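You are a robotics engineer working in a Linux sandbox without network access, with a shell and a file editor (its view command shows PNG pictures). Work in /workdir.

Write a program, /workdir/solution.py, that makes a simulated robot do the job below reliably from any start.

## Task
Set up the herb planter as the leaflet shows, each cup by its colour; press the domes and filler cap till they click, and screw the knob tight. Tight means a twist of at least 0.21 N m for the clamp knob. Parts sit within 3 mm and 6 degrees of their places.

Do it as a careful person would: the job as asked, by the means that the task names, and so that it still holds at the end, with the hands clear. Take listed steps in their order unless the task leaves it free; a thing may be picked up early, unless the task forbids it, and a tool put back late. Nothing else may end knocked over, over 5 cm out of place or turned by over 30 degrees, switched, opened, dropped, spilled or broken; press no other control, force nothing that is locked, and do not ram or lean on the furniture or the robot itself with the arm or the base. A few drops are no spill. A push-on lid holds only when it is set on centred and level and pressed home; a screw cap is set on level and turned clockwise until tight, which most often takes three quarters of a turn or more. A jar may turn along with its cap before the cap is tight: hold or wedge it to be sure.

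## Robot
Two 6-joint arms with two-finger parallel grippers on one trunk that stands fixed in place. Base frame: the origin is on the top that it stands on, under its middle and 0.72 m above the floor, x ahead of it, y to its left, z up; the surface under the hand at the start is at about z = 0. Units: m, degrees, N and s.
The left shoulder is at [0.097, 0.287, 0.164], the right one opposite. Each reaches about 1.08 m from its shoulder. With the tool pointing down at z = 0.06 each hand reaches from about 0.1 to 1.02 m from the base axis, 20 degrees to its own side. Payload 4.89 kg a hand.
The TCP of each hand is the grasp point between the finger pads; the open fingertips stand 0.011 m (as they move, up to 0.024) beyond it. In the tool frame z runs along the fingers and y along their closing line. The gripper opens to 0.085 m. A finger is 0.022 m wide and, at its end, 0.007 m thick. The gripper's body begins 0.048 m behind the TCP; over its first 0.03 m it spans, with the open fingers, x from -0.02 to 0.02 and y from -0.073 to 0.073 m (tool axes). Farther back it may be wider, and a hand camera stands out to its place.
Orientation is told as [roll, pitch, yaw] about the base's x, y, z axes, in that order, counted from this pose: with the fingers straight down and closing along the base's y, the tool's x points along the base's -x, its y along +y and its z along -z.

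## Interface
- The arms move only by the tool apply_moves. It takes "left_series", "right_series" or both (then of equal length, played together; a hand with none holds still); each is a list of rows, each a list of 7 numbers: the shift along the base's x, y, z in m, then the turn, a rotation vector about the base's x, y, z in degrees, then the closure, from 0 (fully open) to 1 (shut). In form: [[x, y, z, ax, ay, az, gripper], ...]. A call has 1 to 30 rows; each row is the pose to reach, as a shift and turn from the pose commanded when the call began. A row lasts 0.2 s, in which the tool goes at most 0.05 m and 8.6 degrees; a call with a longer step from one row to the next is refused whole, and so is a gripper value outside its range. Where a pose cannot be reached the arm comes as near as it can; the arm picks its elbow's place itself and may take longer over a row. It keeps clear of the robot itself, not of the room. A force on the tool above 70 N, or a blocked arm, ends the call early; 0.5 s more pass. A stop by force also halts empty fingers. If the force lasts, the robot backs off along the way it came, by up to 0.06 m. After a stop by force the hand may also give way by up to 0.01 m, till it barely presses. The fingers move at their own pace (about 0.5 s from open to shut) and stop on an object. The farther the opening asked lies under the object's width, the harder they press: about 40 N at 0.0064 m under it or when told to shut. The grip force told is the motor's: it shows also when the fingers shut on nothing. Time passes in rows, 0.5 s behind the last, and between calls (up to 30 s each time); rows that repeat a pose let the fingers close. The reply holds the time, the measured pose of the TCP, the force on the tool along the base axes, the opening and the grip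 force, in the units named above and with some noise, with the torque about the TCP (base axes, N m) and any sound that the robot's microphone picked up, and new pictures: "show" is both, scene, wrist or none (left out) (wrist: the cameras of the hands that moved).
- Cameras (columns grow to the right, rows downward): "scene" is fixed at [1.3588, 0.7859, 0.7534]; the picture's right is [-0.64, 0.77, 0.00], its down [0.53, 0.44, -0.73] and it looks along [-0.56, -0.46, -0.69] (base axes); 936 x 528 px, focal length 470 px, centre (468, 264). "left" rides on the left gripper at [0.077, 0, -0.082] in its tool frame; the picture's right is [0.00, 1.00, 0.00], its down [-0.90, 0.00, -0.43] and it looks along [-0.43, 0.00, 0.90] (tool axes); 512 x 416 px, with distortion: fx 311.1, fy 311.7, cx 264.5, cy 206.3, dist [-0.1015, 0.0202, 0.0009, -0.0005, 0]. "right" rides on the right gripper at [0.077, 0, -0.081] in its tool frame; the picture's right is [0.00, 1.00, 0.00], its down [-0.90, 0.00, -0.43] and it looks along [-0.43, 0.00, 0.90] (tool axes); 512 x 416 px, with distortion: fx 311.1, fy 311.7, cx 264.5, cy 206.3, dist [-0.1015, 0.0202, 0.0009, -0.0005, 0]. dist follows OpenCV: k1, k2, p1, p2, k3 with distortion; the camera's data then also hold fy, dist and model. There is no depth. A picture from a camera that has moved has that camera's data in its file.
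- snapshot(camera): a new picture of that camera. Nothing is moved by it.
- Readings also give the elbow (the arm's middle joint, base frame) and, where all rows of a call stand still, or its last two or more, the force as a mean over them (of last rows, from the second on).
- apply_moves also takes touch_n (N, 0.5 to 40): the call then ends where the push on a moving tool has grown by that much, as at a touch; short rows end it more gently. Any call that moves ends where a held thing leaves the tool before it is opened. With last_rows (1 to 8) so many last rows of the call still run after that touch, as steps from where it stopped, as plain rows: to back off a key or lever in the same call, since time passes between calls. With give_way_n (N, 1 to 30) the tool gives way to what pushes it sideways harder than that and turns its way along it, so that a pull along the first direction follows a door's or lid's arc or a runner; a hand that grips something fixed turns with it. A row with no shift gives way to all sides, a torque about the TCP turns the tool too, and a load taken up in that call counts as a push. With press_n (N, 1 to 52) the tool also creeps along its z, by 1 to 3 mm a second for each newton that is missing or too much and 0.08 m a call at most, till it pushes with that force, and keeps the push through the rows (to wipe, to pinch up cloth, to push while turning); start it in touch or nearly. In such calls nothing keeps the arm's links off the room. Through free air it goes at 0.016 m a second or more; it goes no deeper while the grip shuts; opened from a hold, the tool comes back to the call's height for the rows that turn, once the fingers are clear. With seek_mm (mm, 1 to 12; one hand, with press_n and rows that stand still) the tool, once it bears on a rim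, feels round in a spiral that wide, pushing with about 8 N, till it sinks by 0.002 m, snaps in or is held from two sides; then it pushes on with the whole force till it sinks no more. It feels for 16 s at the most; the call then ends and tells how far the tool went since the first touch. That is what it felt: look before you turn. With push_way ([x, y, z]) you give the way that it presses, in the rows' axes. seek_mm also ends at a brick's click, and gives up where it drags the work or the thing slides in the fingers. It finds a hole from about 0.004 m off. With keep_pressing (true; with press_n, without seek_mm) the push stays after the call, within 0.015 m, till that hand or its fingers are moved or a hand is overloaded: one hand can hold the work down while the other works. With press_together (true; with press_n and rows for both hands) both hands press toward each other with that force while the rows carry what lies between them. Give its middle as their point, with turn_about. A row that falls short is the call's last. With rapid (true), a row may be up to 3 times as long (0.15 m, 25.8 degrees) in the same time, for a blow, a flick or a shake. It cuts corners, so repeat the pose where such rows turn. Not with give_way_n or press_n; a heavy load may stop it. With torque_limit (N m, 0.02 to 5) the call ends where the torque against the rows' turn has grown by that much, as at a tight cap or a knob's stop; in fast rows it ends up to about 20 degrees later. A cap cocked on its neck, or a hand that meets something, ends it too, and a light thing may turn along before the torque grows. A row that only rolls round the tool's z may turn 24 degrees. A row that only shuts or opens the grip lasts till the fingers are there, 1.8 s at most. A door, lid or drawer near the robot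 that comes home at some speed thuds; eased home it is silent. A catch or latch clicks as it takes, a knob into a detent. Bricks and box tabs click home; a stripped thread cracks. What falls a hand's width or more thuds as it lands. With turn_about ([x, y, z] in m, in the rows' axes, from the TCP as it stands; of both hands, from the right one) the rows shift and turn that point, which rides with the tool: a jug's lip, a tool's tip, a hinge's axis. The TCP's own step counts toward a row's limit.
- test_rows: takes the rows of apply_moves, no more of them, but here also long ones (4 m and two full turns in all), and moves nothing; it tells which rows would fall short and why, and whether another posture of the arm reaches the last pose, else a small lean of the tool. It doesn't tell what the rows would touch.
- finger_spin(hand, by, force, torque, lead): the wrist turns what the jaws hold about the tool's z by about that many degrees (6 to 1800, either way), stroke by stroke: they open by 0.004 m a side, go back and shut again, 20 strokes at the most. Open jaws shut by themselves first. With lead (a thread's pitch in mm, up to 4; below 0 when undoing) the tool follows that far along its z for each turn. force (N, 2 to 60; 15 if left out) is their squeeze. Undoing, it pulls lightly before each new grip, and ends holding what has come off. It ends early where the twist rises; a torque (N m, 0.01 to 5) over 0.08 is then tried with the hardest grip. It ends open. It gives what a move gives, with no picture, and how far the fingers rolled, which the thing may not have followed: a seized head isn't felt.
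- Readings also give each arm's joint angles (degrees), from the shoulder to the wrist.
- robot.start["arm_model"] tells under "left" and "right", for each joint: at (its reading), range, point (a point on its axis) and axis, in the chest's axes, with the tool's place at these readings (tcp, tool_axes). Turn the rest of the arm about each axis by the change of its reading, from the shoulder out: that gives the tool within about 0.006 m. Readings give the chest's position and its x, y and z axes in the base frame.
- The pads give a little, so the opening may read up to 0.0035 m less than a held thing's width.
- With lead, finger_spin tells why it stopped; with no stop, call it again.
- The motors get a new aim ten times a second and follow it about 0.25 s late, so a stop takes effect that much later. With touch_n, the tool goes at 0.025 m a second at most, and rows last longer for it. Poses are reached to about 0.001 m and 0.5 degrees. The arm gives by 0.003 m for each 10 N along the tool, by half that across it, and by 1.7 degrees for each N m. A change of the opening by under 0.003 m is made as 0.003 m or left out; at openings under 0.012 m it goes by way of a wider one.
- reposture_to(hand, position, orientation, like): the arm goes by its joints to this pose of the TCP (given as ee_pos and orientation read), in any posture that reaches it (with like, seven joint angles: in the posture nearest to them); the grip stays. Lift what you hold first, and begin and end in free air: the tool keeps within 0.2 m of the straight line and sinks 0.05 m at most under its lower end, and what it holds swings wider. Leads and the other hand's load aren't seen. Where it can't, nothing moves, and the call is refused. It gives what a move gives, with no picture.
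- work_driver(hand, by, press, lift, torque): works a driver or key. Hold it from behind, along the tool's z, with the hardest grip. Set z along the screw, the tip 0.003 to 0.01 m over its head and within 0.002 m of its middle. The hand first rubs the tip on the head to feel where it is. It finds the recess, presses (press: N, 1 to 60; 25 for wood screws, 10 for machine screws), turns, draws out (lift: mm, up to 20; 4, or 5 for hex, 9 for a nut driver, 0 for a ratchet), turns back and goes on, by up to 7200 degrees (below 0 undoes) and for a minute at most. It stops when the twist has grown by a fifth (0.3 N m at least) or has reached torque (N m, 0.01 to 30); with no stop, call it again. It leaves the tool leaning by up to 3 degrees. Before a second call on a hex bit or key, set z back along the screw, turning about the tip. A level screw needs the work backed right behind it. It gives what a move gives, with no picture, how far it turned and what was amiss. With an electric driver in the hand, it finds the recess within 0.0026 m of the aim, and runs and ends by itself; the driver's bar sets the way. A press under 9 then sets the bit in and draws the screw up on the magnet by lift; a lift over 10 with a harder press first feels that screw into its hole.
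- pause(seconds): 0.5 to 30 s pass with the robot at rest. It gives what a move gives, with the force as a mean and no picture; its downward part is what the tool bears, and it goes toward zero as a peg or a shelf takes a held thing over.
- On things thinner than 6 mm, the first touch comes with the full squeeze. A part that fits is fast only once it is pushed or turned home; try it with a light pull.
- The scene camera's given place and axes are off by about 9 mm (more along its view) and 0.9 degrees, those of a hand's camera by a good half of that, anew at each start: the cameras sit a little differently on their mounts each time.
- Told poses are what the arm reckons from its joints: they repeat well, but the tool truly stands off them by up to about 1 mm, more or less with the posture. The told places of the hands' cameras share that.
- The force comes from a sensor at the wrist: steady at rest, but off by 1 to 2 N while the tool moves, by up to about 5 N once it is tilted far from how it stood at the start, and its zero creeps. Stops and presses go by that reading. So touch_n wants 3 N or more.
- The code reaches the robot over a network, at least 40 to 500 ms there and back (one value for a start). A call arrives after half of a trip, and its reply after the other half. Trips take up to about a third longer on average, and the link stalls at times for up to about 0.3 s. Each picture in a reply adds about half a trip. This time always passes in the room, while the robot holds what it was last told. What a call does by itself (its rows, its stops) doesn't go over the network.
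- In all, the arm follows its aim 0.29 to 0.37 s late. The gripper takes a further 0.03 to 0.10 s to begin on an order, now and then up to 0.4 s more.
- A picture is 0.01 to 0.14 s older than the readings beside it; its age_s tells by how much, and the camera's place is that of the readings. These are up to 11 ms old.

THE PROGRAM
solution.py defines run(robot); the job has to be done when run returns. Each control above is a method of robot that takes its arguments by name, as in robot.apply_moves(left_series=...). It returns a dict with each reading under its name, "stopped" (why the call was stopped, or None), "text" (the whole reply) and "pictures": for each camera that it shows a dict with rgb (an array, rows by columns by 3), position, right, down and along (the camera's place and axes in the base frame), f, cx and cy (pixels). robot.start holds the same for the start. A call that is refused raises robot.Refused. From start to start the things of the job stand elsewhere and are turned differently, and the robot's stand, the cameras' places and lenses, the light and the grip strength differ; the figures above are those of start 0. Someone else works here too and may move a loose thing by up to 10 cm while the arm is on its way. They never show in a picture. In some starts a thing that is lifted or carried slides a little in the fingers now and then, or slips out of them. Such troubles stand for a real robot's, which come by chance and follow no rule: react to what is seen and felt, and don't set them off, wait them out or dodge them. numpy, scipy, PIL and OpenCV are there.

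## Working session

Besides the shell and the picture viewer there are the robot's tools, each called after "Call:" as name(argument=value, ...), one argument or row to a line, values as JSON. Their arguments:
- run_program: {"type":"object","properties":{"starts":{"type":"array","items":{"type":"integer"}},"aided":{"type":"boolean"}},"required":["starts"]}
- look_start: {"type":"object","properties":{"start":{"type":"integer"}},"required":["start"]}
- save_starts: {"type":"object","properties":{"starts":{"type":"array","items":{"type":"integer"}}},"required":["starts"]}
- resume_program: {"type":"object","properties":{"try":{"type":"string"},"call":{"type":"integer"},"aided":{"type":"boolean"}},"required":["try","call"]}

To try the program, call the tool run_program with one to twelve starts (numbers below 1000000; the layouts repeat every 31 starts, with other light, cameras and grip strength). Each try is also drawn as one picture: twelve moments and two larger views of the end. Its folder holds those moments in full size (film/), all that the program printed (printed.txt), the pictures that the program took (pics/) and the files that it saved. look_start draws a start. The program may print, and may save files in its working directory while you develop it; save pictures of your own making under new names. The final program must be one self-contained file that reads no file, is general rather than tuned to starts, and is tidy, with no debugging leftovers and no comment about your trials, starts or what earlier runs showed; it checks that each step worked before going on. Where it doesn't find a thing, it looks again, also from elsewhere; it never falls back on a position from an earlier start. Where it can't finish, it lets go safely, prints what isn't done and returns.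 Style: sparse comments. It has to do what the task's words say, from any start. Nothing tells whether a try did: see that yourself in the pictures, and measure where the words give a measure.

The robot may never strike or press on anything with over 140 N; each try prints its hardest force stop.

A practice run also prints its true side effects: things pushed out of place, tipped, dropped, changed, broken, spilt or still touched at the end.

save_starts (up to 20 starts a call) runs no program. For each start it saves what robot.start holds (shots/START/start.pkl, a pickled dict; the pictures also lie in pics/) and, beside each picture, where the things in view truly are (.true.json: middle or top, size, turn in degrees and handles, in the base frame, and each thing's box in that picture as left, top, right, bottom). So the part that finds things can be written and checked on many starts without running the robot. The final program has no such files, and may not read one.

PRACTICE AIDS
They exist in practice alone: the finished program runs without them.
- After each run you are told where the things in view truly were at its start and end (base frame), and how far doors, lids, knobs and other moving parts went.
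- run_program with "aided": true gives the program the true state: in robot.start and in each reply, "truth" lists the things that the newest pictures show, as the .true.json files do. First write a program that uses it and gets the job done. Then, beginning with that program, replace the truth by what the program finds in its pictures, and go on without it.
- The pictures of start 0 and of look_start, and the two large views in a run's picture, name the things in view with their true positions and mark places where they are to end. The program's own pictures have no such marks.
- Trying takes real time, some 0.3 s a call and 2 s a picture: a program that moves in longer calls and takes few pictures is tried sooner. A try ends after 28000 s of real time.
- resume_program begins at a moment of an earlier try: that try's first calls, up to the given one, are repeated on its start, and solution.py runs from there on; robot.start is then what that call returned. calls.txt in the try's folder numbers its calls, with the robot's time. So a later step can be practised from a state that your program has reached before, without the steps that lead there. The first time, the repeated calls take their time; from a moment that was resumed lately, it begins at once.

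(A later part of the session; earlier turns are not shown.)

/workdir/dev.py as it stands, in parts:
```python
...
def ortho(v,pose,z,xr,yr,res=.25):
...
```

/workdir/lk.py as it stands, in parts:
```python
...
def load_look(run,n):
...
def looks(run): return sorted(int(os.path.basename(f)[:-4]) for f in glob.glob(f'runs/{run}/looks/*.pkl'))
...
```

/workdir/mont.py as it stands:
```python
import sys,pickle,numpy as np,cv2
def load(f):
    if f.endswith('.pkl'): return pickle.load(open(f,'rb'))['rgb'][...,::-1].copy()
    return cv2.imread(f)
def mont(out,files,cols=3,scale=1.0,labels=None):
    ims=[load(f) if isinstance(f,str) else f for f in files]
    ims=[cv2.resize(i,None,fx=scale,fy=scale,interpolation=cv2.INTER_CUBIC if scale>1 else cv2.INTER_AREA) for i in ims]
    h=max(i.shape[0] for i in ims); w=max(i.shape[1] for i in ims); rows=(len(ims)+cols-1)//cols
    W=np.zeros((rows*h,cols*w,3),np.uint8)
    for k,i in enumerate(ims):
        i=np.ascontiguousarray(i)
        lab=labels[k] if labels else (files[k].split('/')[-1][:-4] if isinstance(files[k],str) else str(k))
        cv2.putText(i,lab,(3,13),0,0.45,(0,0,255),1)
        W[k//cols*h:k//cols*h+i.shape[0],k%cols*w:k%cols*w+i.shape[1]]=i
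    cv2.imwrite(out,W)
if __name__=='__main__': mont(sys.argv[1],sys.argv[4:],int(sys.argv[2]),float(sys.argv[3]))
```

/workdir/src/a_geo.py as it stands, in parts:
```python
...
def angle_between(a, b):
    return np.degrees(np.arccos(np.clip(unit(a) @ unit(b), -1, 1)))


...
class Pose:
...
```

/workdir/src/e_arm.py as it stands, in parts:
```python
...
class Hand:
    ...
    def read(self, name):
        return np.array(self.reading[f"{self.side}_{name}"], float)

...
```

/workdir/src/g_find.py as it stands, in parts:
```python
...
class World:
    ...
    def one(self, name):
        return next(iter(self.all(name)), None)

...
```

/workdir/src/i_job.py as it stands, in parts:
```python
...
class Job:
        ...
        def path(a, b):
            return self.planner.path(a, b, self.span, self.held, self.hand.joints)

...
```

```bash
cd /workdir && cat src/h_plan.py devrun.py; cat zk.py lk.py pl.py sub.py lg.sh sh.sh build.sh
```

```text
# ---------------------------------------------------------------- planning

HOVER, LIFT, FAR = 0.08, 0.045, 0.05
PILLARS = Shape([lathe((70, 0), (70, 900), x=0, y=0)], step=900)


class Seat:
    """Where a part belongs, in the frame of the thing that takes it (lengths in mm).

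    depth: how far it goes in; pitch: the most that the tool may lean on it; drop: how early it may be let go;
    clicks: it has to be pressed home; peek: from where over the rim it is aimed."""

    def __init__(self, part, host, place, depth, pitch=0, drop=0, clicks=False, peek=(0, 0, 25)):
        self.part, self.host, self.place, self.pitch, self.clicks = part, host, place, pitch, clicks
        self.depth, self.drop, self.peek = depth * MM, drop * MM, np.array(peek) * MM


class Grip:
    """A tool pose on a thing, with the thing's width there and the opening to come with."""

    def __init__(self, tool, point, width, opening, direct, cost):
        self.tool, self.point, self.width, self.opening = tool, point, width, opening
        self.direct, self.cost = direct, cost


def holds(kind):
    """Ways to hold a thing, in its own frame: places, axes, grip points, widths and how poor each is."""
    rows = []
    for number, (point, width, bite, line) in enumerate(kind.grips):
        lines = circle(1000, 0, n=48) if line is None else np.array([line, -line])
        pitches = np.arange(-180, 180, 7.5)
        y = np.repeat(lines, len(pitches), 0)
        z = turn(y * np.tile(pitches, len(lines))[:, None]) @ (X if y[0, 2] else -Z)
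        x, ones = np.cross(y, z), np.ones(len(y))
        for slide, depth, cost in ((0, bite, 0), (0, 3.5, 5), (5, 4, 8), (-5, 4, 8), (7, 2.5, 25), (-7, 2.5, 25)):
            p = (point + slide * x + depth * z) * MM - fingertip(width * MM) * z
            rows.append((p, np.stack([x, y, z], -1), np.outer(ones, point) * MM, ones * width * MM,
                         ones * (cost + 40 * (number > 0 and not kind.period))))
    return [np.concatenate(column) for column in zip(*rows)]


def stack(poses):
    return np.array([pose.p for pose in poses]), np.array([pose.R for pose in poses])


def degrees_of(cosine):
    return np.degrees(np.arccos(np.clip(cosine, -1, 1)))


class Planner:
    def __init__(self, world, arm):
        self.world, self.arm = world, arm
        self.blocked, self.leaflet_margin = [], 0.004
        self.own_base = Shape([lathe((85, 0), (85, 240), x=arm.base[0] / MM, y=arm.base[1] / MM)], step=900)

    def gaps(self, centres, radii, skip=(), extra=()):
        """For each row of balls, the least gap to the table and the things, up to FAR."""
        radii = np.broadcast_to(radii, centres.shape[:-1])
        gap = np.minimum(centres[..., 2] - radii, FAR)
        bodies = [(t.kind.body, t.pose) for t in self.world.things if t not in skip]
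        for body, pose in bodies + [(shape, Pose()) for shape in extra]:
            local = pose.local(centres)
            outside = np.maximum(np.abs(local - body.middle) - np.ptp(body.corners, axis=0) / 2, 0)
            bound = np.sqrt(np.sum(outside ** 2, -1)) - radii
            near = bound < gap
            if near.any():
                gap[near] = np.minimum(gap[near], np.maximum(bound[near], body.distance(local[near]) - radii[near]))
        return gap.min(-1)

    def room(self, p, R, width, skip=(), held=None):
        """The gap that arm, gripper and load keep in each of these tool poses; -1 where it is out of reach."""
        p, R = np.reshape(p, (-1, 3)), np.reshape(R, (-1, 3, 3))
        joints = self.arm.inverse(p, R)
        room, good = np.full(len(p), -1.0), np.flatnonzero(~np.isnan(joints[:, 0]))
        balls, leaflets = gripper_balls(width), self.world.all("leaflet")
        others = [thing for thing in self.world.things if thing not in leaflets]
        if held:
            thing, hold = held
            skip = [*skip, thing]
            balls = np.vstack([balls, np.c_[hold(thing.shape.outline), np.zeros(len(thing.shape.outline))]])
        for rows in np.array_split(good, len(good) // 250 + 1) if len(good) else ():
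            centres = np.einsum("nij,mj->nmi", R[rows], balls[:, :3]) + p[rows, None]
            _, _, links, radii = self.arm.forward(joints[rows])
            room[rows] = np.min([self.gaps(centres, balls[:, 3], skip, (PILLARS, self.own_base)),
                                 self.gaps(links, radii + 0.004, leaflets + ([held[0]] if held else [])),
                                 self.gaps(links, radii + self.leaflet_margin, others)], 0)
        for blocked in self.blocked:
            room[good] = np.minimum(room[good], (np.abs(joints[good] - blocked)[:, :5].max(1) - 2) / 300)
        return room

    def room_along(self, p, R, ways, width, skip=()):
        """The least gap over shifted copies of tool poses."""
        return np.min([self.room(p + way, R, width, skip) for way in ways], 0)

    def aloft(self, bearing, radius, spin=0, lean=0):
        """A tool pose high over the table."""
        place = self.arm.base * [1, 1, 0] + about_z(bearing) @ [radius, 0, 0.34 if radius < 0.7 else 0.31]
        return Pose(place, about_z(bearing + spin) @ turn([0, -lean, 0]) @ DOWN)

    def goal(self, seat):
        """The pose of a part on its seat, also while what takes it isn't in place yet."""
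        host = self.world.one(seat.host)
        if host.home or host.name == "tank":
            return host.pose @ seat.place
        return self.goal(next(other for other in SEATS if other.part == host.name)) @ seat.place

    def placing(self, thing, hold, width, seat, near, margin=0.001):
        """The best tool pose that puts a held thing on its seat, if there is one."""
        goal = self.goal(seat)
        p, R = stack([goal @ Pose(R=spin) @ hold.inv for spin in thing.kind.spins])
        ways = [Z * (seat.drop + rise) for rise in (0.003, seat.depth, seat.depth + HOVER)]
        room = self.room_along(p, R, ways, width + 0.01, [thing])
        twist = self.arm.inverse(p, R)[:, 5]
        cost = np.abs(twist - near[5]) / 20 + np.abs(twist) / 40 - np.minimum(room, 0.012) / MM
        best = np.argmin(np.where(room > margin, cost, np.inf))
        return Pose(p[best], R[best]) if room[best] > margin else None

    def can_do(self, thing, seat):
        """Whether the thing can be picked up, and its seat be reached with the plainest hold."""
        point, width, bite, line = thing.kind.grips[0]
        hold = Pose(np.array(point) * MM + (fingertip(width * MM) - bite * MM) * Z, about_z(90) @ DOWN).inv
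        near = np.zeros(6)
        return self.placing(thing, hold, width * MM, seat, near) is not None and self.grip(thing, seat, near) is not None

    def grip(self, thing, seat, near):
        """The best way to pick a thing up for its seat, from a hand that stands at the joint angles `near`."""
        pose = thing.kind.plain(thing.pose)
        p, R, points, widths, cost = holds(thing.kind)
        pitch = degrees_of(-R[:, 2, 2])
        p, R = pose(p), pose.R @ R
        tilt, roll = degrees_of(-R[:, 2, 2]), np.abs(90 - degrees_of(R[:, 2, 1]))
        joints = self.arm.inverse(p, R)
        stages = (pitch > seat.pitch + 1).astype(int) + (pitch > 61) + (pitch > 136)
        cost = (cost + 100 * stages + 0.3 * tilt + np.maximum(tilt - 45, 0) + 0.8 * roll + 0.5 * pitch
                + np.abs(joints[:, 5] - near[5]) / 15 + np.maximum(np.abs(joints[:, 5]) - 150, 0) / 3
                + np.maximum(30 - joints[:, 2], 0))
        for missed in thing.missed:
            cost += 15 * ((np.abs(R[:, :, 1] @ missed[:, 1]) > 0.9) & (R[:, :, 2] @ missed[:, 2] > 0.95))
        order = np.flatnonzero((tilt < 76) & ~np.isnan(cost))
        order = order[np.argsort(cost[order])]
        best = (np.inf, None)
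        for batch in np.array_split(order, len(order) // 80 + 1):
            if not len(batch) or cost[batch[0]] > best[0]:
                break
            options = []
            for width, spare in [(width, spare) for width in np.unique(widths[batch]) for spare in (0.016, 0.008)]:
                rows, room = self.approachable(thing, p, R, batch[widths[batch] == width], width, width + spare)
                costs = cost[rows] + 8 * (spare < 0.01) + 2 * np.maximum(0.008 - room, 0) / MM
                options += zip(costs, rows, [width + spare] * len(rows))
            for total, k, opening in sorted(options):
                if total >= best[0]:
                    break
                tool = Pose(p[k], R[k])
                direct = not stages[k] and self.placing(thing, tool.inv @ pose, widths[k], seat, joints[k]) is not None
                total += 100 * (not stages[k] and not direct)
                if total < best[0]:
                    best = total, Grip(tool, pose(points[k]), widths[k], opening, direct, total)
        return best[1]

    def approachable(self, thing, p, R, rows, width, opening):
        """Those rows of tool poses that the open hand can come to and the shut hand can lift from."""
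        room = np.full(len(rows), FAR)
        for back, rise, size in ((0, 0, width), (0, 0, opening), (0.025, 0, opening), (0.05, 0, opening),
                                 (HOVER, 0, opening), (0, LIFT, width)):
            room = np.minimum(room, self.room(p[rows] - back * R[rows, :, 2] + rise * Z, R[rows], size, [thing]))
            rows, room = rows[room > 0.001], room[room > 0.001]
        balls = gripper_balls(opening)
        centres = thing.pose.local(np.einsum("nij,mj->nmi", R[rows], balls[:, :3]) + p[rows, None])
        keep = (thing.shape.distance(centres) - balls[:, 3]).min(1, initial=1) > 0.001
        return rows[keep], room[keep]

    def resting_places(self, thing, hold, width, here, near):
        """Tool poses that set a held thing down on free ground, as upright as the grip allows."""
        world, kind = self.world, thing.kind
        xy = grid(world.centre, 0.5, 0.025).reshape(-1, 2)
        reach, size = spread(xy, self.arm.base[:2]), 0.03 + kind.shape.size / 2
        xy = xy[(world.inset(xy) > size + 0.02) & (reach > 0.42) & (reach < 0.8)]
        ground = world.ground(xy, 0.02, [thing])
        rim = world.ground(xy[:, None] + circle(size / MM, 0, n=8)[:, :2], 0.02, [thing])
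        balls = with_height(xy, ground)[:, None] + np.outer([size + 0.001, size + 0.06], Z)
        gaps = self.gaps(balls, np.array([size, size + 0.03]), [thing])
        cost = spread(xy, here.p[:2]) + 2 * np.abs(spread(xy, self.arm.base[:2]) - 0.68)
        cost += 20 * ground
        cost[(gaps < 0) | (rim != ground[:, None]).any(1)] = np.inf
        upright = angle_between(hold.axis, -Z) < 62
        rests = kind.rests[:1] if upright and kind.rests[0][2, 2] > 0.9 else [r for r in kind.rests if abs(r[2, 2]) < 0.5]
        turns = np.array([about_z(yaw) @ rest @ spin for rest in rests or kind.rests for spin in kind.spins
                          for yaw in (range(0, 360, 30) if kind.period or abs(rest[2, 2]) < 0.5 else [0])])
        tools = turns @ hold.R.T
        tilt = degrees_of(-tools[:, 2, 2])
        turns, tilt = turns[tilt < tilt.min() + 8], tilt[tilt < tilt.min() + 8]
        while np.isfinite(cost.min()):
            k = cost.argmin()
            cost[spread(xy, xy[k]) < 0.04] = np.inf
            p, R = stack([kind.lying(turned, *xy[k], ground[k]) @ hold.inv for turned in turns])
            room = self.room_along(p, R, [0.003 * Z, HOVER * Z, -HOVER * R[:, :, 2]], width + 0.012, [thing])
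            outward = turns[:, :2, 2] @ unit(xy[k] - self.arm.base[:2])
            swing = np.abs(self.arm.inverse(p, R)[:, 5] - near[5])
            poor = np.where(room > 0, tilt + 20 * outward + swing / 15 - np.minimum(room, 0.01) / MM, np.inf)
            if np.isfinite(poor.min()):
                yield Pose(p[poor.argmin()], R[poor.argmin()])

    def resting_place(self, thing, hold, width, here, near, seat):
        """Of the nearest resting places, one where the thing can be taken best for its seat."""
        kept, options = thing.pose, []
        for tool in itertools.islice(self.resting_places(thing, hold, width, here, near), 12):
            thing.pose = tool @ hold
            grip = self.grip(thing, seat, self.arm.inverse(tool.p, tool.R)[0])
            options.append((grip.cost + 3 * len(options) if grip else np.inf, len(options), tool))
            if min(options)[0] < 3 * len(options) + (20 if thing.pose.tilt < 30 else 150):
                break
        thing.pose = kept
        note("resting", [round(float(o[0])) if o[0] < 1e9 else None for o in options])  # dev
        return min(options)[2] if options else None

    def viewpoint(self, point, distance, width, near, eyes=(), held=None):
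        """A tool pose near the joint angles `near` from which the camera sees a point from a new side."""
        bearing = heading(point - self.arm.base)
        R = np.array([about_z(bearing) @ turn([0, -lean, 0]) @ about_z(spin) @ DOWN
                      for lean in (0, 15, 30, 45, -15) for spin in range(0, 360, 20)])
        eye = point - distance * R @ CAMERA.axis
        p = eye - R @ CAMERA.p
        room = self.room(p, R, width, held=held)
        cost = np.abs(self.arm.inverse(p, R) - near).max(1) + degrees_of((eye - point)[:, 2] / distance)
        cost += 2 * np.maximum(0.04 - room, 0) / MM
        cost += 300 * (self.gaps(np.linspace(point + 0.16 * (eye - point), eye, 25, axis=1), 0.0) < 0.004)
        for other in eyes:
            cost += 8 * np.maximum(25 - degrees_of((eye - point) @ unit(other - point) / distance), 0)
        best = np.argmin(np.where(room > 0.012, cost, np.inf))
        return Pose(p[best], R[best]) if room[best] > 0.012 else None

    def leaflet_grip(self, leaflet, goal):
        """The most central pinch of the leaflet's top edge, in its frame, that can carry it to a goal."""
        down, start = unit([0, -140, -267.5]), leaflet.pose
        across, grips, costs = np.cross(down, X), [], []
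        for shift, lean, spin in itertools.product(range(-160, 161, 40), range(-60, 61, 15), (0, 180)):
            R = turn(lean * across) @ np.c_[X, across, down] @ about_z(spin)
            grips.append(Pose(np.array([shift, 141.5, 267.5]) * MM + 0.012 * (down - R[:, 2]), R))
            costs.append(abs(shift) + abs(lean))
        room, twists = FAR, []
        for pose in (goal, start):
            leaflet.pose = pose
            p, R = stack([pose @ grip for grip in grips])
            room = np.minimum(room, self.room_along(p, R, [0 * Z, -LIFT * R[:, :, 2]], 0.035))
            twists.append(self.arm.inverse(p, R)[:, 5])
        costs += 20 * np.maximum(0.006 - room, 0) / MM
        costs[(room < -0.002) | (np.ptp(twists, axis=0) > 90)] = np.inf
        return grips[costs.argmin()] if np.isfinite(costs.min()) else None

    def leaflet_fits(self, leaflet, pose):
        """Whether the leaflet would stand on the table there, touching nothing."""
        points = pose(LEAFLET.points)
        others = [t for t in self.world.things if t is not leaflet]
        gaps = [t.shape.distance(t.pose.local(points)).min() for t in others]
        gaps += [LEAFLET.distance(pose.local(t.pose(t.shape.outline))).min() for t in others]
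        gaps += [shape.distance(points).min() - 0.02 for shape in (PILLARS, self.own_base)]
        return min(gaps) > 0.002 and self.world.inset(pose([0, 0.09, 0])) > 0

    def leaflet_goal(self, leaflet, jobs):
        """The nearest place for the leaflet that frees the most of these parts."""
        start = leaflet.pose
        barred = [job for job in jobs if not self.can_do(*job)]
        leaflet.pose = start.shifted(Z)
        barred, best = [job for job in barred if self.can_do(*job)], (0, None)
        for way in [far * unit(d) for far in (0.02, 0.05, 0.08, 0.11, 0.14, 0.18) for d in (Y, Y + X, Y - X)]:
            leaflet.pose, goal = start, start @ Pose(way + 0.02 * unit(way))
            if best[0] < len(barred) and self.leaflet_fits(leaflet, goal) and self.leaflet_grip(leaflet, goal):
                leaflet.pose = start @ Pose(way)
                best = max(best, (sum(self.can_do(*job) for job in barred), goal), key=lambda b: b[0])
        leaflet.pose = start
        note("make_way", [t.name for t, _ in barred], best[0], best[1] and start.local(best[1].p) / MM)  # dev
        return best[1]

    def path(self, start, goal, width, held, joints):
        """Poses from start to goal: the joints' own way, each pose raised as far as the things need."""
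        ends = self.arm.inverse(*stack([start, goal]))
        if np.isnan(ends[0, 0]):
            ends[0] = joints
        if np.isnan(ends).any():
            return None
        p, R, _, _ = self.arm.forward(np.linspace(*ends, 60))
        turns = Rotation.from_matrix(R[1:] @ R[:-1].swapaxes(1, 2)).magnitude()
        way = np.r_[0, np.cumsum(np.maximum(spread(p[1:], p[:-1]) / 0.025, turns / 0.13) + 1e-6)]
        shares = np.interp(np.linspace(0, way[-1], int(way[-1]) + 2), way, np.linspace(0, 1, 60))
        p, R, _, _ = self.arm.forward(ends[0] + np.outer(shares, ends[1] - ends[0]))
        levels = np.unique(np.r_[np.arange(0.06, 0.47, 0.02), start.p[2], goal.p[2]])
        places = with_height(np.repeat(p[:, None, :2], len(levels), 1), levels)
        room = self.room(places, np.repeat(R, len(levels), 0), width, held=held).reshape(len(p), -1)
        toll = 1 + (10 * levels if held else 0) + (np.maximum(FAR * (0.6 if held else 1) - room, 0) / 0.005) ** 2
        first, last = np.searchsorted(levels, [start.p[2], goal.p[2]])
        toll[room < 0.002] *= 3
        toll[room < np.clip(min(room[0, first], room[-1, last]) - 0.001, -0.008, 0.002)] = np.inf
        for column, level in ((0, first), (-1, last)):
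            if room[column, level] > -1:
                tight = np.isinf(toll[column]) & (room[column] > -1) & (np.abs(levels - levels[level] - 0.02) < 0.021)
                toll[column, tight] = 600
        cells = cheapest(toll, levels, (0, first), (len(p) - 1, last))
        return cells and [Pose(places[cell], R[cell[0]]) for cell in cells[1:-1]] + [goal]


def cheapest(toll, levels, start, goal):
    """The cheapest way through a table of columns and levels."""
    queue, came = [(0.0, start, None)], {}
    while queue:
        total, cell, before = heapq.heappop(queue)
        if cell in came:
            continue
        came[cell] = before
        if cell == goal:
            cells = [cell]
            while came[cells[-1]]:
                cells.append(came[cells[-1]])
            return cells[::-1]
        for across, up in ((1, 0), (1, 1), (1, -1), (0, 1), (0, -1)):
            column, level = cell[0] + across, cell[1] + up
            if column < len(toll) and 0 <= level < len(levels) and np.isfinite(toll[column, level]):
                length = np.hypot(across, (levels[level] - levels[cell[1]]) / 0.02)
                heapq.heappush(queue, (total + length * toll[column, level], (column, level), cell))
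    return None


import os, pickle, sys, time, traceback
np.set_printoptions(precision=1, suppress=True, linewidth=200)
JOB, LOG = None, open("log.txt", "a")
class Counted:
    def __init__(self, robot, n=0): self._r, self.n, self.t, self.last = robot, n, 0, None
    def __getattr__(self, name):
        f = getattr(self._r, name)
        if name in ("start", "Refused") or not callable(f): return f
        def g(**k):
            r = f(**k); self.n += 1; self.t = r.get("time_s", self.t)
            if name == "snapshot": self.last = r["pictures"][k["camera"]]
            if name == "snapshot" and JOB:
                os.makedirs("looks", exist_ok=True)
                pickle.dump(dict(pic=self.last, ee=JOB.hand.pose.p, R=JOB.hand.pose.R, w=JOB.hand.width, state=state(JOB)), open(f"looks/{self.n:03d}.pkl", "wb"))
            heard = [l for l in r.get("text", "").splitlines() if l.startswith("heard")]
            if heard: note(*heard)
            return r
        return g
def note(*a):
    print(f"{JOB.robot.n} {JOB.robot.t:.0f}s" if JOB else "", *a, flush=True, file=LOG)
def pr(p): return p and (p.p, p.R)
def state(j):
    return dict(n=j.robot.n, mount=pr(j.mount), grey=j.grey, edges=j.world.edges, leaf=pr(j.leaflet_place), closure=j.hand.closure,
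                things=[(t.name, t.pose.p, t.pose.R, t.score, t.home) for t in j.world.things], held=j.held and (j.world.things.index(j.held[0]), pr(j.held[1])))
def restore(j, s):
    j.mount, j.grey, j.world.edges, j.leaflet_place, j.hand.closure = Pose(*s["mount"]), s["grey"], s["edges"], s["leaf"] and Pose(*s["leaf"]), s["closure"]
    j.world.things = []
    for n, p, R, sc, home in s["things"]:
        t = Thing(SEATED_DECK if n == "deck" and home else KINDS[n], Pose(p, turn(turn_of(R))), sc); t.home = home; j.world.things.append(t)
real_run, real_init, real_do, real_survey = run, Job.__init__, Job.do, Job.survey
RESUME = None
ONLY = [1, 14, 15, 16, 17, 18]
def run(robot):
    global RESUME
    if robot.start.get("time_s", 0) > 1:
        RESUME = pickle.load(open(open("/workdir/resume.txt").read().strip(), "rb"))
        robot.start.setdefault("arm_model", pickle.load(open("/workdir/arm_model.pkl", "rb")))
    def init(self, r):
        global JOB
        real_init(self, r); JOB = self
    def do(self, seat):
        k = SEATS.index(seat)
        if RESUME and k < RESUME["k"] or ONLY and k not in ONLY: return True
        pickle.dump(dict(state(self), k=k), open(f"state{k}.pkl", "wb")); note("==== STEP", k, seat.part, f"cpu {time.process_time():.0f}")
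        return real_do(self, seat)
    Job.__init__, Job.do = init, do
    if RESUME: Job.survey = lambda self: restore(self, RESUME)
    try:
        real_run(Counted(robot, RESUME["n"] if RESUME else 0))
    except Exception:
        traceback.print_exc(file=LOG); print("CRASH")
    note("END", f"cpu {time.process_time():.0f}")
# zk.py SIZE COLS run:n1,n2:names[:pad]  crop about the first named thing's low end, raw and overlaid
exec(open('lk.py').read().split("if __name__")[0])
ims=[];lab=[]; size=int(sys.argv[1])
for a in sys.argv[3:]:
    run,ns,names,*o=a.split(':'); names=names.split(','); half=int(o[0]) if o else 45
    for n in ns.split(','):
        n=min(looks(run),key=lambda k:abs(k-int(n))); v,W,T,held=load_look(run,n)
        t=held[0] if held and held[0].name==names[0] else min(W.all(names[0]),key=lambda t:np.linalg.norm(v.project(t.middle)-v.centre))
        c=v.project(t.pose([0,0,0.005])); lo=np.clip(c-half,0,np.array([512,416])-2*half).astype(int); z=size/(2*half)
        im=cv2.resize(v.rgb[lo[1]:lo[1]+2*half,lo[0]:lo[0]+2*half,::-1],None,fx=z,fy=z,interpolation=cv2.INTER_CUBIC); im=np.uint8(255*(im/255)**.7)
        ov=im.copy()
        for x in W.things:
            if x.name in names:
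                i,q=x.shape.visible(x.pose.local(v.pose.p))
                for p in (v.project(x.pose(x.shape.points[i]))-lo+.5)*z-.5:
                    if abs(p).max()<2000: cv2.circle(ov,(int(p[0]*16),int(p[1]*16)),16,(255,255,0) if x is t else (255,0,255),-1,cv2.LINE_AA,4)
        ims+=[ov] if len(o)>1 else [im,ov]; lab+=[f'{run[-7:]} {n}']*(1 if len(o)>1 else 2)
mont('v/m.png',ims,int(sys.argv[2]),1,lab)
exec(open('dev.py').read())
def load_look(run,n):
    d=pickle.load(open(f'runs/{run}/looks/{n:03d}.pkl','rb')); s=d['state']
    v=View(d['pic'],Pose(*s['mount']),s['grey']); T=Pose(d['ee'],d['R']); v.cover(fingers(d['w']).silhouette(v,T),4)
    W=World(np.array([.06,.42,.164])); W.edges=s['edges']
    for nm,p,R,sc,home in s['things']:
        t=Thing(SEATED_DECK if nm=='deck' and home else KINDS[nm],Pose(p,R),sc); t.home=home; W.things.append(t)
    held=None
    if s['held']: held=(W.things[s['held'][0]],Pose(*s['held'][1])); held[0].pose=T@held[1]
    return v,W,T,held
def looks(run): return sorted(int(os.path.basename(f)[:-4]) for f in glob.glob(f'runs/{run}/looks/*.pkl'))
if __name__=='__main__':
    ims=[];lab=[]; zoom=float(sys.argv[1]); cols=int(sys.argv[2])
    for a in sys.argv[3:]:
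        run,ns,*names=a.split(':')
        for n in ns.split(','):
            n=min(looks(run),key=lambda k:abs(k-int(n))); v,W,T,held=load_look(run,n)
            items=[(t.shape,t.pose) for t in W.things if (t.name in names[0].split(',') if names else True) and v.shows(t.pose(t.shape.outline)).mean()>.05]
            ims.append(draw(v,items,zoom=zoom,crop=False)); lab.append(f'{run[-7:]} {n}')
    mont('v/m.png',ims,cols,1,lab)
exec(open('t3.py').read())
import time
np.set_printoptions(precision=0,suppress=True)
ARM=Kinematics(raw(5)['start'],'left')
def from_state(st):
    W=World(BASE); W.edges=st['edges']
    for n,p,R,sc,home in st['things']:
        t=Thing(SEATED_DECK if n=='deck' and home else KINDS[n],Pose(p,turn(turn_of(R))),sc); t.home=home; W.things.append(t)
    return W,Planner(W,ARM)
def at_look(run,n):
    d=pickle.load(open(f'runs/{run}/looks/{n:03d}.pkl','rb')); W,P=from_state(d['state']); h=d['state']['held']
    return W,P,Pose(d['ee'],d['R']),d['w'],h and (W.things[h[0]],Pose(*h[1]))
def why(P,T,width,skip=()):
    q=P.arm.inverse(T.p,T.R)
    if np.isnan(q[0,0]): return 'IK'
    b=gripper_balls(width); _,_,l,r=P.arm.forward(q); c=np.vstack([T(b[:,:3]),l[0]]); r=np.r_[b[:,3],r+.004]; out=[]
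    for t in P.world.things+[None]:
        if t in skip: continue
        d=(t.kind.body.distance(t.pose.local(c)) if t else c[:,2])-r; k=d.argmin()
        out.append((round(float(d[k])*1e3,1),t.name if t else 'table',f'g{k}' if k<len(b) else f'l{k-len(b)}'))
    return sorted(out)[:3],q[0]
def sub(f,a,b,n=1):
    f={'a':'src/a_geo.py','b':'src/b_shape.py','c':'src/c_parts.py','d':'src/d_fit.py','e':'src/e_arm.py','f':'src/f_see.py','g':'src/g_find.py','h':'src/h_plan.py','i':'src/i_job.py'}.get(f,f)
    s=open(f).read(); assert s.count(a)>=1,(f,a); assert n==0 or s.count(a)==1,('many',f,a); open(f,'w').write(s.replace(a,b))
def swap(f,name,new):
    """replace the def `name` (method or function) by the text new"""
    import re
    f={'a':'src/a_geo.py','b':'src/b_shape.py','c':'src/c_parts.py','d':'src/d_fit.py','e':'src/e_arm.py','f':'src/f_see.py','g':'src/g_find.py','h':'src/h_plan.py','i':'src/i_job.py'}.get(f,f)
    L=open(f).read().split('\n'); idx=[i for i,l in enumerate(L) if re.match(r'( {4})?def '+name+r'\(',l)]; assert len(idx)==1,(name,idx)
    i=idx[0]; ind=len(L[i])-len(L[i].lstrip()); j=i+1
    while j<len(L) and (not L[j].strip() or len(L[j])-len(L[j].lstrip())>ind): j+=1
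    while not L[j-1].strip(): j-=1
    new=new.strip('\n').split('\n') if new.strip() else []
    if not new:
        while j<len(L) and not L[j].strip(): j+=1
    open(f,'w').write('\n'.join(L[:i]+new+L[j:]))
#!/bin/bash
# lg.sh run from_step [max lines]
awk -v k="$2" '/==== STEP/{ if ($5>=k) on=1 } on' /workdir/runs/$1/log.txt | cut -c1-${W:-170} | head -${3:-80}
#!/bin/bash
# sh.sh run from_call to_call [width]
awk -v a=$2 -v b=$3 '$1>=a && $1<=b' /workdir/runs/$1/log.txt | cut -c1-${4:-170}
#!/bin/bash
cd /workdir; cat src/*.py "$@" > solution.py
```

```bash
cd /workdir && ls runs | grep 014; ./lg.sh 014_start13 16 70; cat dev.py
```

```text
014_start12
014_start13
014_start19
014_start26
014_start28
014_start5
95 211s ==== STEP 16 post cpu 33
97 216s sight post [-0.3 -0.2  0. ] tilt 0 score 0.83
99 219s sight post [ 0.6 -0.2 -0.2] tilt 0 score 0.79
102 227s grip post tilt 0 direct True w 19.8/20.0 [ 0.2 -0.4 -0.8] [-0.5 -0.1  0.7] 41.5
105 233s hold post [ 0.3 -0.1 -0.1] [-0.   0.1 -0. ] 0.61
105 233s hold post [ 0.3  0.1 -0.3] [-0.2  0.1 -0. ] 0.70
105 233s anchor deck [ 0.3  0.1 -0.4] 0.36 0.71
108 236s hold post [ 0.1 -0.1  0. ] [0. 0. 0.] 0.67
108 236s hold post [ 0.2 -0.1 -0.4] [ 0.  -0.2  0. ] 0.70
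108 236s anchor deck [ 0.2  0.1 -0.3] -0.04 0.71
114 251s stopped touch
114 251s down post left 16.1 [-0.4 -0.3] [-0.3 -0.2  0.2] [ 0. -0.  0.] 41.8
120 259s stopped touch
120 259s down post left 16.2 [2.9 0.4] [-1.3  0.   0.9] [-0.   0.2  0. ] 42.2
126 268s stopped touch
126 268s down post left 16.3 [-2.2 -0.7] [ 2.  -0.5 -0.3] [ 0.1 -0.4 -0. ] 41.8
132 276s stopped touch
132 276s down post left 16.2 [2.7 2. ] [-0.3 -0.2  0.2] [ 0. -0.  0.] 41.6
138 285s stopped touch
138 285s down post left 16.3 [-1.7 -2. ] [ 2.3  0.5 -0.1] [ 0.1 -0.3  0. ] 42.3
144 294s stopped touch
144 294s down post left 16.4 [0.5 2.4] [-1.5 -0.9  1.5] [0.  0.3 0. ] 41.8
150 302s stopped touch
150 302s down post left 16.3 [ 1.4 -2.4] [ 0.6  2.4 -0.1] [ 0.3 -0.1  0. ] 42.2
151 303s MISHAP Mishap the post doesn't go in
154 307s hold post [-0.7  0.3  0. ] [-0.1 -0.3  0. ] 0.64
154 307s hold post [-0.7  0.4  0.1] [-0.2 -0.3  0. ] 0.66
154 307s anchor deck [ 1.5 -1.6 -0. ] 0.65 0.68
157 310s hold post [-0.6 -0.  -0.2] [ 0.  -0.2  0. ] 0.65
157 310s hold post [-0.6 -0.1 -0.4] [ 0.  -0.2  0. ] 0.65
157 310s anchor deck [ 0.3  0.2 -0.3] -0.05 0.69
163 324s stopped touch
163 324s down post left 16.2 [-0.4 -0. ] [-0.2 -0.2  0.7] [ 0.1 -0.   0. ] 42.2
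169 333s stopped touch
169 333s down post left 16.4 [2.6 0.7] [-0.8  0.   0.8] [ 0.1  0.2 -0. ] 41.7
175 342s stopped touch
175 342s down post left 16.4 [-1.8 -0.7] [1.2 0.1 0.1] [ 0.1 -0.2  0. ] 41.7
181 350s stopped touch
181 350s down post left 16.2 [1.7 2.4] [-1.2 -0.8  0.3] [0.  0.3 0. ] 42.1
187 359s stopped touch
187 359s down post left 16.4 [-0.8 -2.4] [ 1.5  1.6 -0.1] [ 0.2 -0.2  0. ] 41.8
193 368s stopped touch
193 368s down post left 16.4 [-1.2  2.1] [ 0.3 -2.8  0.7] [-0.2 -0.  -0. ] 42.0
199 377s stopped touch
199 377s down post left 16.3 [ 1.9 -1.8] [-0.4  2.1  0.3] [ 0.4  0.  -0. ] 41.4
200 378s MISHAP Mishap the post doesn't go in
203 381s hold post [ 0.  -0.   0.2] [-0.  -0.1 -0. ] 0.61
203 381s hold post [ 0.1 -0.   0.4] [-0. -0.  0.] 0.61
203 381s anchor deck [ 1.2 -3.4 -0.1] 0.27 0.73
206 385s hold post [-0.3 -0.  -0.1] [-0.  -0.1 -0. ] 0.70
206 385s hold post [-0.3  0.  -0.3] [-0.  -0.2  0. ] 0.71
206 385s anchor deck [ 0.2  0.3 -0.3] 0.04 0.72
209 395s stopped touch
209 395s down post left 16.5 [-0.   0.5] [ 0.1 -0.3  0.7] [0. 0. 0.] 42.2
215 404s stopped touch
215 404s down post left 16.2 [ 2.3 -0.1] [-1.8  1.   0.5] [ 0.2  0.2 -0. ] 41.5
221 412s stopped touch
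221 412s down post left 16.4 [-3.5 -0.9] [ 1.8 -0.3  0.4] [ 0.1 -0.1  0. ] 41.4
227 421s stopped touch
227 421s down post left 16.4 [1.6 2.2] [-0.3  0.8  0.1] [0.2 0.  0. ] 42.1
233 430s stopped touch
233 430s down post left 16.3 [-0.7 -2.4] [ 0.3 -0.5  0.8] [0.1 0.  0. ] 42.2
239 438s stopped touch
239 438s down post left 16.4 [-1.1  1.2] [ 0.2 -0.6  0.4] [0. 0. 0.] 42.0
245 447s stopped touch
245 447s down post left 16.3 [ 1.3 -2.1] [-0.7  1.6 -0.3] [0.4 0.1 0. ] 41.8
246 448s MISHAP Mishap the post doesn't go in
247 450s resting [0]
250 459s hold post [-0.4  0.1 -0.1] [ 0.  -0.2  0. ] 0.75
250 459s hold post [-0.7  0.2 -0.1] [-0.  -0.5  0. ] 0.79
import glob,pickle,json,sys,os
for f in sorted(glob.glob('/workdir/src/*.py')): exec(compile(open(f).read(),f,'exec'))
def note(*a): print(*a)
from mont import mont,load
np.set_printoptions(precision=4,suppress=True,linewidth=160)
def rough_mask(v):
    m=np.ones(v.clear.shape,np.uint8)
    cv2.fillPoly(m,[np.array([[0,416],[0,385],[50,362],[100,295],[135,272],[150,310],[85,416]]),np.array([[512,416],[512,385],[460,345],[405,275],[375,275],[365,310],[430,416]])],0)
    m[:2]=0;m[-2:]=0;m[:,:2]=0;m[:,-2:]=0
    v.clear=m; return v
def V(f,mount=None): return rough_mask(View(pickle.load(open(f,'rb')),mount))
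def draw(v,items,zoom=3,crop=True,pad=12,size=None):
    im=v.rgb[...,::-1].astype(np.uint8); uvs=[]
    for shape,pose in items:
        i,o=shape.visible(pose.local(v.pose.p)); uvs.append((v.project(pose(shape.points[i])),o))
    al=np.vstack([u for u,o in uvs]) if uvs else None
    if crop:
        lo=np.clip(al.min(0)-pad,0,np.array(im.shape[1::-1])-20).astype(int); hi=np.clip(al.max(0)+pad,lo+20,im.shape[1::-1]).astype(int)
    else: lo=np.zeros(2,int); hi=np.array(im.shape[1::-1])
    if size: zoom=size/max(hi-lo)
    im=cv2.resize(im[lo[1]:hi[1],lo[0]:hi[0]],None,fx=zoom,fy=zoom,interpolation=cv2.INTER_CUBIC)
    for uv,o in uvs:
        for p,q in zip((uv-lo+.5)*zoom-.5,o): cv2.circle(im,(int(p[0]*16),int(p[1]*16)),12,(255,255,0) if q else (255,0,255),-1,cv2.LINE_AA,4)
    return im
def ortho(v,pose,z,xr,yr,res=.25):
    xs=np.arange(xr[0],xr[1],res); ys=np.arange(yr[1],yr[0],-res)
    P=np.stack([*np.meshgrid(xs,ys),np.full((len(ys),len(xs)),z)],-1)*MM
    im=sample(v.rgb,v.project(pose(P)))[...,::-1].clip(0,255).astype(np.uint8).copy()
    for x in range(int(np.ceil(xr[0]/10))*10,int(xr[1]),10):
        u=int((x-xr[0])/res); cv2.line(im,(u,0),(u,6),(0,255,255)); 
        if x%20==0: cv2.putText(im,str(x),(u-10,28),0,.4,(0,255,255))
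    for y in range(int(np.ceil(yr[0]/10))*10,int(yr[1]),10):
        u=int((yr[1]-y)/res); cv2.line(im,(0,u),(6,u),(0,255,255)); cv2.putText(im,str(y),(8,u+4),0,.4,(0,255,255))
    return im
def fit_dims(groups,make,dims,free,reaches=(6,4,3,2,2,2),step=2.,slack_d=3,verbose=True):
    """groups: [views,pose,slack]"""
    from scipy.optimize import least_squares
    dims=dict(dims); orig=Shape.counts
    for reach in reaches:
        Shape.counts=staticmethod(orig); keep=[]
        def rec(l): keep.append(orig(l)); return keep[0]
        Shape.counts=staticmethod(rec); sh=make(dims); 
        Shape.counts=staticmethod(lambda l:keep[0])
        ms=[[(v,match_edges(v,sh,g[1],reach)) for v in g[0]] for g in groups]
        n=len(free); cache={}
        def mk(x):
            k=tuple(x[:n])
            if k not in cache: cache[k]=make({**dims,**{f:dims[f]+x[i]*1000 for i,f in enumerate(free)}})
            return cache[k]
        def ps(x,j): return Pose(groups[j][1].p).nudged(x[n+6*j:n+6*j+6])@Pose(R=groups[j][1].R)
        def misses(x):
            s=mk(x); return np.concatenate([edge_misses(v,s,ps(x,j),m) for j,mm in enumerate(ms) for v,m in mm if m])
        w=np.concatenate([m[3] for mm in ms for v,m in mm if m])
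        sl=np.r_[np.full(n,slack_d*MM),np.concatenate([np.r_[np.array(g[2][:3])*MM,np.radians(g[2][3:])]+1e-7 for g in groups])]
        x=solve(misses,w,sl,np.zeros(len(sl)),.45*reach); r=misses(x)
        for j,g in enumerate(groups): g[1]=ps(x,j)
        for i,f in enumerate(free): dims[f]+=x[i]*1000
    Shape.counts=staticmethod(orig)
    if verbose:
        print({k:round(float(v),2) for k,v in dims.items()},'med',np.median(np.abs(r[w>0])).round(2),'found',(w>0).mean().round(2))
        for g in groups: print('   ',g[1].p,round(g[1].yaw,2),round(g[1].tilt,2))
    return dims
STARTS=list(range(32))+[34,42]
def raw(s): return pickle.load(open(glob.glob(f'/workdir/runs/0[01][089]_start{s}/survey.pkl')[0],'rb'))
def truth(s):
    out=[]
    for f in glob.glob(f'/workdir/shots/{s%31}/**/*.true.json',recursive=True):
        for t in json.load(open(f))['things']:
            if not any(o['centre']==t['centre'] for o in out): out.append(t)
    return out
def old_mask(v):
    m=np.ones(v.clear.shape,np.uint8)
    cv2.fillPoly(m,[np.array([[0,416],[0,290],[50,290],[120,235],[165,235],[175,290],[135,385],[380,385],[350,290],[355,235],[400,235],[470,300],[512,300],[512,416]])],0)
    m[:2]=0;m[-2:]=0;m[:,:2]=0;m[:,-2:]=0
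    v.clear=m; return v
def survey(s):
    d=raw(s); m=Pose(*pickle.load(open('/workdir/mounts.pkl','rb'))[s]); vs=[]
    for p in d['pics']:
        v=View(p,m); v.cover(fingers(p['w']).silhouette(v,Pose(p['ee'],p['R'])),4); vs.append(v)
    g=table_grey(vs)
    for v in vs: v.grey=g
    return vs
NAMES={'planter tank':('tank',TANK),'water pump':('pump',PUMP),'planter deck':('deck',DECK),'seed pellet':('pellet',PELLET),'level stick':('stick',STICK),'lamp post':('post',POST),'grow lamp':('lamp',LAMP),'clear dome':('dome',DOME),**{c+' pod cup':(c,CUP) for c in CUP_HOLES}}
def true_pose(t):
    if t['name'] not in NAMES or t['tilt']>2: return None
    R=about_z(t['yaw']); off={'planter tank':-17,'grow lamp':47}.get(t['name'],0)
    return Pose(np.array([*t['centre'][:2],t['foot_top_z'][0]])+R@[0,off*MM,0],R)
```

```bash
cd /workdir && cat shots/13/pics/*scene*.true.json | python -c "
import json,sys
d=json.load(sys.stdin)
print(json.dumps(d)[:5000])"; ls runs/014_start13; cat runs/014_start13/printed.txt | tail -5
```

```text
{"time_s": 0.0, "things": [{"name": "planter tank", "centre": [0.566, 0.345, 0.04], "size": [0.26, 0.174, 0.08], "yaw": 37.0, "tilt": 0, "foot_top_z": [0.0, 0.08], "box": [323, 163, 472, 286]}, {"name": "water pump", "centre": [0.598, 0.126, 0.029], "size": [0.044, 0.032, 0.058], "yaw": -36.0, "tilt": 0, "foot_top_z": [0.0, 0.058], "box": [382, 303, 412, 335]}, {"name": "planter deck", "centre": [0.339, 0.039, 0.023], "size": [0.25, 0.13, 0.03], "yaw": 55.0, "tilt": 0, "foot_top_z": [0.008, 0.038], "box": [164, 288, 324, 430]}, {"name": "purple pod cup", "centre": [0.888, 0.524, 0.036], "size": [0.044, 0.044, 0.056], "yaw": 45.0, "tilt": 0, "foot_top_z": [0.008, 0.064], "box": [545, 149, 566, 177]}, {"name": "seed pellet", "centre": [0.689, 0.183, 0.031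], "size": [0.026, 0.026, 0.062], "yaw": -68.0, "tilt": 0, "foot_top_z": [0.0, 0.062], "box": [441, 277, 456, 305]}, {"name": "yellow pod cup", "centre": [0.667, 0.678, 0.028], "size": [0.044, 0.044, 0.056], "yaw": 23.0, "tilt": 0, "foot_top_z": [0.0, 0.056], "box": [450, 100, 468, 127]}, {"name": "seed pellet", "centre": [0.895, 0.423, 0.039], "size": [0.026, 0.026, 0.062], "yaw": 45.0, "tilt": 0, "foot_top_z": [0.008, 0.07], "box": [552, 183, 567, 207]}, {"name": "orange pod cup", "centre": [0.929, 0.607, 0.036], "size": [0.044, 0.044, 0.056], "yaw": 41.0, "tilt": 0, "foot_top_z": [0.008, 0.064], "box": [563, 123, 584, 151]}, {"name": "seed pellet", "centre": [0.941, 0.47, 0.039], "size": [0.026, 0.026, 0.062], "yaw": 45.0, "tilt": 0, "foot_top_z": [0.008, 0.07], "box": [574, 168, 589, 191]}, {"name": "blue pod cup", "centre": [0.841, 0.477, 0.036], "size": [0.044, 0.044, 0.056], "yaw": 45.0, "tilt": 0, "foot_top_z": [0.008, 0.064], "box": [523, 163, 544, 192]}, {"name": "seed pellet", "centre": [1.105, 0.472, 0.031], "size": [0.026, 0.026, 0.062], "yaw": 116.0, "tilt": 0, "foot_top_z": [0.0, 0.062], "box": [649, 174, 668, 201]}, {"name": "level stick", "centre": [0.723, 0.314, 0.007], "size": [0.018, 0.018, 0.067], "yaw": 134.0, "tilt": 84, "foot_top_z": [-0.007, 0.021], "box": [458, 232, 487, 254]}, {"name": "lamp post", "centre": [0.497, 0.076, 0.108], "size": [0.02, 0.02, 0.2], "yaw": 54.0, "tilt": 0, "foot_top_z": [0.008, 0.208], "box": [310, 279, 344, 341]}, {"name": "grow lamp", "centre": [0.471, -0.038, 0.017], "size": [0.2, 0.129, 0.018], "yaw": 54.0, "tilt": 0, "foot_top_z": [0.008, 0.026], "box": [266, 361, 377, 470]}, {"name": "clear dome", "centre": [0.997, 0.656, 0.018], "size": [0.043, 0.043, 0.036], "yaw": 30.0, "tilt": 0, "foot_top_z": [0.0, 0.036], "box":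 [590, 121, 610, 143]}, {"name": "clear dome", "centre": [0.779, 0.261, 0.018], "size": [0.043, 0.043, 0.036], "yaw": 29.0, "tilt": 0, "foot_top_z": [0.0, 0.036], "box": [487, 253, 510, 279]}]}
calls.txt
film
film.png
log.txt
looks
pics
printed.txt
solution.py
state1.pkl
state14.pkl
state15.pkl
state16.pkl
Not done: post, lamp, knob
```

```bash
cd /workdir && ./lg.sh 014_start19 16 60; for s in 5 12 26 28; do echo == $s; ./lg.sh 014_start$s 16 24; done
```

```text
123 269s ==== STEP 16 post cpu 61
125 273s sight post [ 0.3 -0.5  0. ] tilt 0 score 0.63
127 276s sight post [ 0.5  0.2 -0.1] tilt 0 score 0.68
131 284s grip post tilt 0 direct True w 19.9/20.0 [-0.9 -0.  -0.1] [0.3 0.3 0.4] 30.9
134 290s hold post [ 1.3 -0.  -0.1] [0.  0.5 0. ] 0.64
134 290s hold post [ 1.1 -0.  -0.9] [0.  0.1 0. ] 0.65
134 290s anchor deck [-0.4 -0.1  0.3] -0.10 0.65
137 293s hold post [ 1.7 -0.1  0. ] [ 0.   0.6 -0. ] 0.64
137 293s hold post [ 1.2 -0.2 -0.5] [ 0.1  0.1 -0. ] 0.63
137 293s anchor deck [0.  0.  0.5] -0.02 0.67
142 300s stopped touch
142 300s down post left 56.3 [0.1 0.7] [0.1 0.1 0.4] [-0.  0.  0.] 30.8
148 308s stopped touch
148 308s down post left 55.9 [1.2 1.2] [ 0.  -0.1  0.7] [ 0.  0. -0.] 30.8
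154 316s stopped touch
154 316s down post left 56.2 [-2.5 -1.2] [ 0.2 -0.4  0.2] [ 0.1  0.  -0. ] 30.8
157 321s stopped touch
157 321s down post left 56.1 [1.3 1.5] [ 0.2 -0.5  0.3] [0.1 0.  0. ] 31.2
163 329s stopped touch
163 329s down post left 56.4 [-1.2 -0.8] [ 0.2 -0.2  0.3] [ 0.1  0.  -0. ] 30.9
169 337s stopped touch
169 337s down post left 56.2 [-0.2  0.8] [0.3 0.  0.7] [-0.  0.  0.] 30.0
173 342s stopped touch
173 342s down post left 55.9 [ 0.8 -0.2] [ 0.2 -0.4  0.5] [0.1 0.  0. ] 30.9
174 343s MISHAP Mishap the post doesn't go in
177 346s hold post [0.3 0.3 0.1] [-0.1  0.1  0. ] 0.61
177 346s hold post [-0.1  0.4 -0.1] [-0.1 -0.1 -0. ] 0.61
177 346s anchor deck [ 0.1 -0.1  0.3] 0.03 0.68
180 350s hold post [ 0.  -0.3 -0. ] [ 0.  0. -0.] 0.64
180 350s hold post [-2.5 -0.3 -1.3] [ 0.  -1.3 -0. ] 0.65
180 350s anchor deck [ 0.2 -0.1  0.4] -0.09 0.71
185 357s stopped touch
185 357s down post left 55.9 [ 0.6 -0.6] [-0.1  0.8  0.7] [-0.1  0.1 -0. ] 31.6
189 362s stopped touch
189 362s down post left 55.9 [ 1.9 -0.2] [0.1 0.2 1. ] [-0.  0.  0.] 30.7
195 371s stopped touch
195 371s down post left 55.7 [-1.  -0.4] [0.6 0.2 0.3] [-0.   0.1 -0. ] 31.1
199 376s stopped touch
199 376s down post left 55.9 [0.9 2.1] [ 0.5 -0.4  0.2] [ 0.   0.1 -0. ] 30.7
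205 384s stopped touch
205 384s down post left 56.0 [-2. -2.] [-0.3  0.9  0.4] [-0.2 -0.1 -0. ] 31.1
211 392s stopped touch
211 392s down post left 55.9 [ 0.2 -0.7] [0.  0.5 0.7] [-0.1  0.  -0. ] 30.6
217 399s stopped touch
217 399s down post left 55.8 [ 0.5 -1. ] [ 0.  -0.4  0.3] [ 0.1 -0.1 -0. ] 30.4
218 400s MISHAP Mishap the post doesn't go in
221 404s hold post [0.1 0.1 0.1] [-0.  0. -0.] 0.61
221 404s hold post [-2.3  0.3 -0.9] [-0.2 -1.1  0. ] 0.62
221 404s anchor deck [0.1 0.2 0.4] 0.09 0.70
224 407s hold post [-0.2  0.3  0. ] [-0.1 -0.1  0. ] 0.64
224 407s hold post [-2.8  0.3 -1.3] [-0.1 -1.4  0. ] 0.65
224 407s anchor deck [-0.4 -0.2  0.3] 0.03 0.74
229 414s stopped touch
229 414s down post left 55.6 [-0.9  1.2] [ 0.3 -0.1  0. ] [0.  0.1 0. ] 30.6
234 421s stopped touch
234 421s down post left 55.9 [1.4 0.5] [-0.2  0.4  0.6] [-0.1 -0.  -0. ] 30.6
237 425s stopped touch
237 425s down post left 55.7 [-1.6 -0.1] [ 0.6 -0.1  1.1] [0. 0. 0.] 30.7
242 432s stopped touch
242 432s down post left 55.7 [0.1 1.5] [0.3 0.7 0.1] [-0.1 -0.  -0. ] 30.4
== 5
124 243s ==== STEP 16 post cpu 44
126 246s sight post [0.5 0.7 0. ] tilt 0 score 0.78
128 249s sight post [ 0.4  0.1 -0. ] tilt 0 score 0.77
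131 255s grip post tilt 0 direct True w 19.9/20.0 [-0.2 -0.7  0.2] [-0.3 -0.1  0.2] 39.1
134 261s hold post [-0.8 -0.3 -0.2] [ 0.1 -0.3 -0. ] 0.73
134 261s hold post [-0.9 -0.3 -0.6] [ 0.1 -0.4  0. ] 0.74
134 261s anchor deck [ 0.5 -1.1  0.4] 0.12 0.83
137 264s hold post [0.1 0.4 0. ] [-0.1 -0.   0. ] 0.75
137 264s hold post [ 0.2  0.4 -0.3] [-0.1 -0.1  0. ] 0.76
137 264s anchor deck [0.1 0.1 0.4] 0.12 0.83
140 273s stopped touch
140 273s down post left 16.3 [-0.3  0.3] [-0.1  0.   0.3] [ 0.2 -0.  -0. ] 38.4
146 280s stopped touch
146 280s down post left 17.7 [ 2.  -0.4] [-0.2  0.4 -0.6] [ 0.1  0.1 -0. ] 38.5
152 288s stopped touch
152 288s down post left 16.2 [-2.7  1.2] [ 3.1  0.4 -0.8] [ 0.1 -0.2 -0. ] 38.3
157 294s stopped touch
157 294s down post left 16.0 [2.1 1. ] [-1.8 -0.4 -0.6] [ 0.   0.3 -0. ] 38.9
163 300s stopped touch
163 300s down post left 18.1 [-1.2 -1.9] [ 0.4  0.6 -1.9] [ 0.1 -0.1  0. ] 38.7
169 308s stopped touch
169 308s down post left 16.2 [-1.4  2.8] [ 0.  -0.5 -0.2] [ 0.   0.1 -0. ] 38.9
175 315s stopped touch
175 315s down post left 19.6 [ 1.9 -2.8] [-1.4  2.6 -2. ] [-0.1  0.   0. ] 38.6
== 12
== 26
== 28
```

```bash
cd /workdir && cat > v/t30.py <<'E'
exec(open('lk.py').read().split("if __name__")[0])
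# closest views of the socket with nothing held
out=[]
for run in [os.path.basename(d) for d in sorted(glob.glob('runs/01[34]_start*'))]:
    for n in looks(run):
        d=pickle.load(open(f'runs/{run}/looks/{n:03d}.pkl','rb')); s=d['state']
        if not s['things'] or s['mount'] is None: continue
        t=[x for x in s['things'] if x[0]=='tank']
        if not t: continue
        P=Pose(t[0][1],t[0][2]); c=P([0,.087,.06]); pic=d['pic']
        v=np.array(pic['position']); dist=np.linalg.norm(v-c); a=angle_between(c-v,pic['along'])
        if a<28: out.append((round(dist,3),round(angle_between(v-c,Z)),run,n,s['held'] and s['things'][s['held'][0]][0]))
out.sort(); 
for o in out[:24]: print(o)
pickle.dump(out,open('v/sock.pkl','wb'))
ims=[];lab=[]
for _,_,run,n,h in [o for o in out if o[4]!='post'][:12]:
    v,W,T,held=load_look(run,n); im=ortho(v,W.one('tank').pose,60,(-30,30),(57,117),.2); ims.append(np.uint8(255*(im/255)**.7)); lab.append(f'{run[-7:]} {n}')
mont('v/m.png',ims,4,1,lab)
E
python v/t30.py
```

```text
(np.float64(0.087), 20, '013_start22', 43, 'pump')
(np.float64(0.087), 20, '013_start5', 65, 'pump')
(np.float64(0.088), 20, '013_start26', 43, 'pump')
(np.float64(0.088), 20, '013_start28', 43, 'pump')
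(np.float64(0.092), 19, '013_start0', 76, 'pump')
(np.float64(0.129), 13, '013_start26', 51, None)
(np.float64(0.129), 13, '013_start28', 51, None)
(np.float64(0.129), 14, '013_start22', 51, None)
(np.float64(0.129), 14, '013_start5', 73, None)
(np.float64(0.133), 13, '013_start0', 81, None)
(np.float64(0.157), 11, '013_start5', 62, 'pump')
(np.float64(0.158), 11, '013_start0', 73, 'pump')
(np.float64(0.158), 11, '013_start22', 40, 'pump')
(np.float64(0.158), 11, '013_start26', 40, 'pump')
(np.float64(0.158), 11, '013_start28', 40, 'pump')
(np.float64(0.193), 49, '013_start13', 50, None)
(np.float64(0.214), 44, '013_start13', 40, 'pump')
(np.float64(0.215), 49, '013_start26', 81, 'deck')
(np.float64(0.215), 50, '014_start12', 44, 'deck')
(np.float64(0.215), 50, '014_start26', 45, 'deck')
(np.float64(0.22), 49, '014_start19', 43, 'deck')
(np.float64(0.221), 41, '013_start5', 105, 'blue')
(np.float64(0.225), 36, '013_start26', 109, None)
(np.float64(0.226), 42, '013_start28', 294, 'dome')
```

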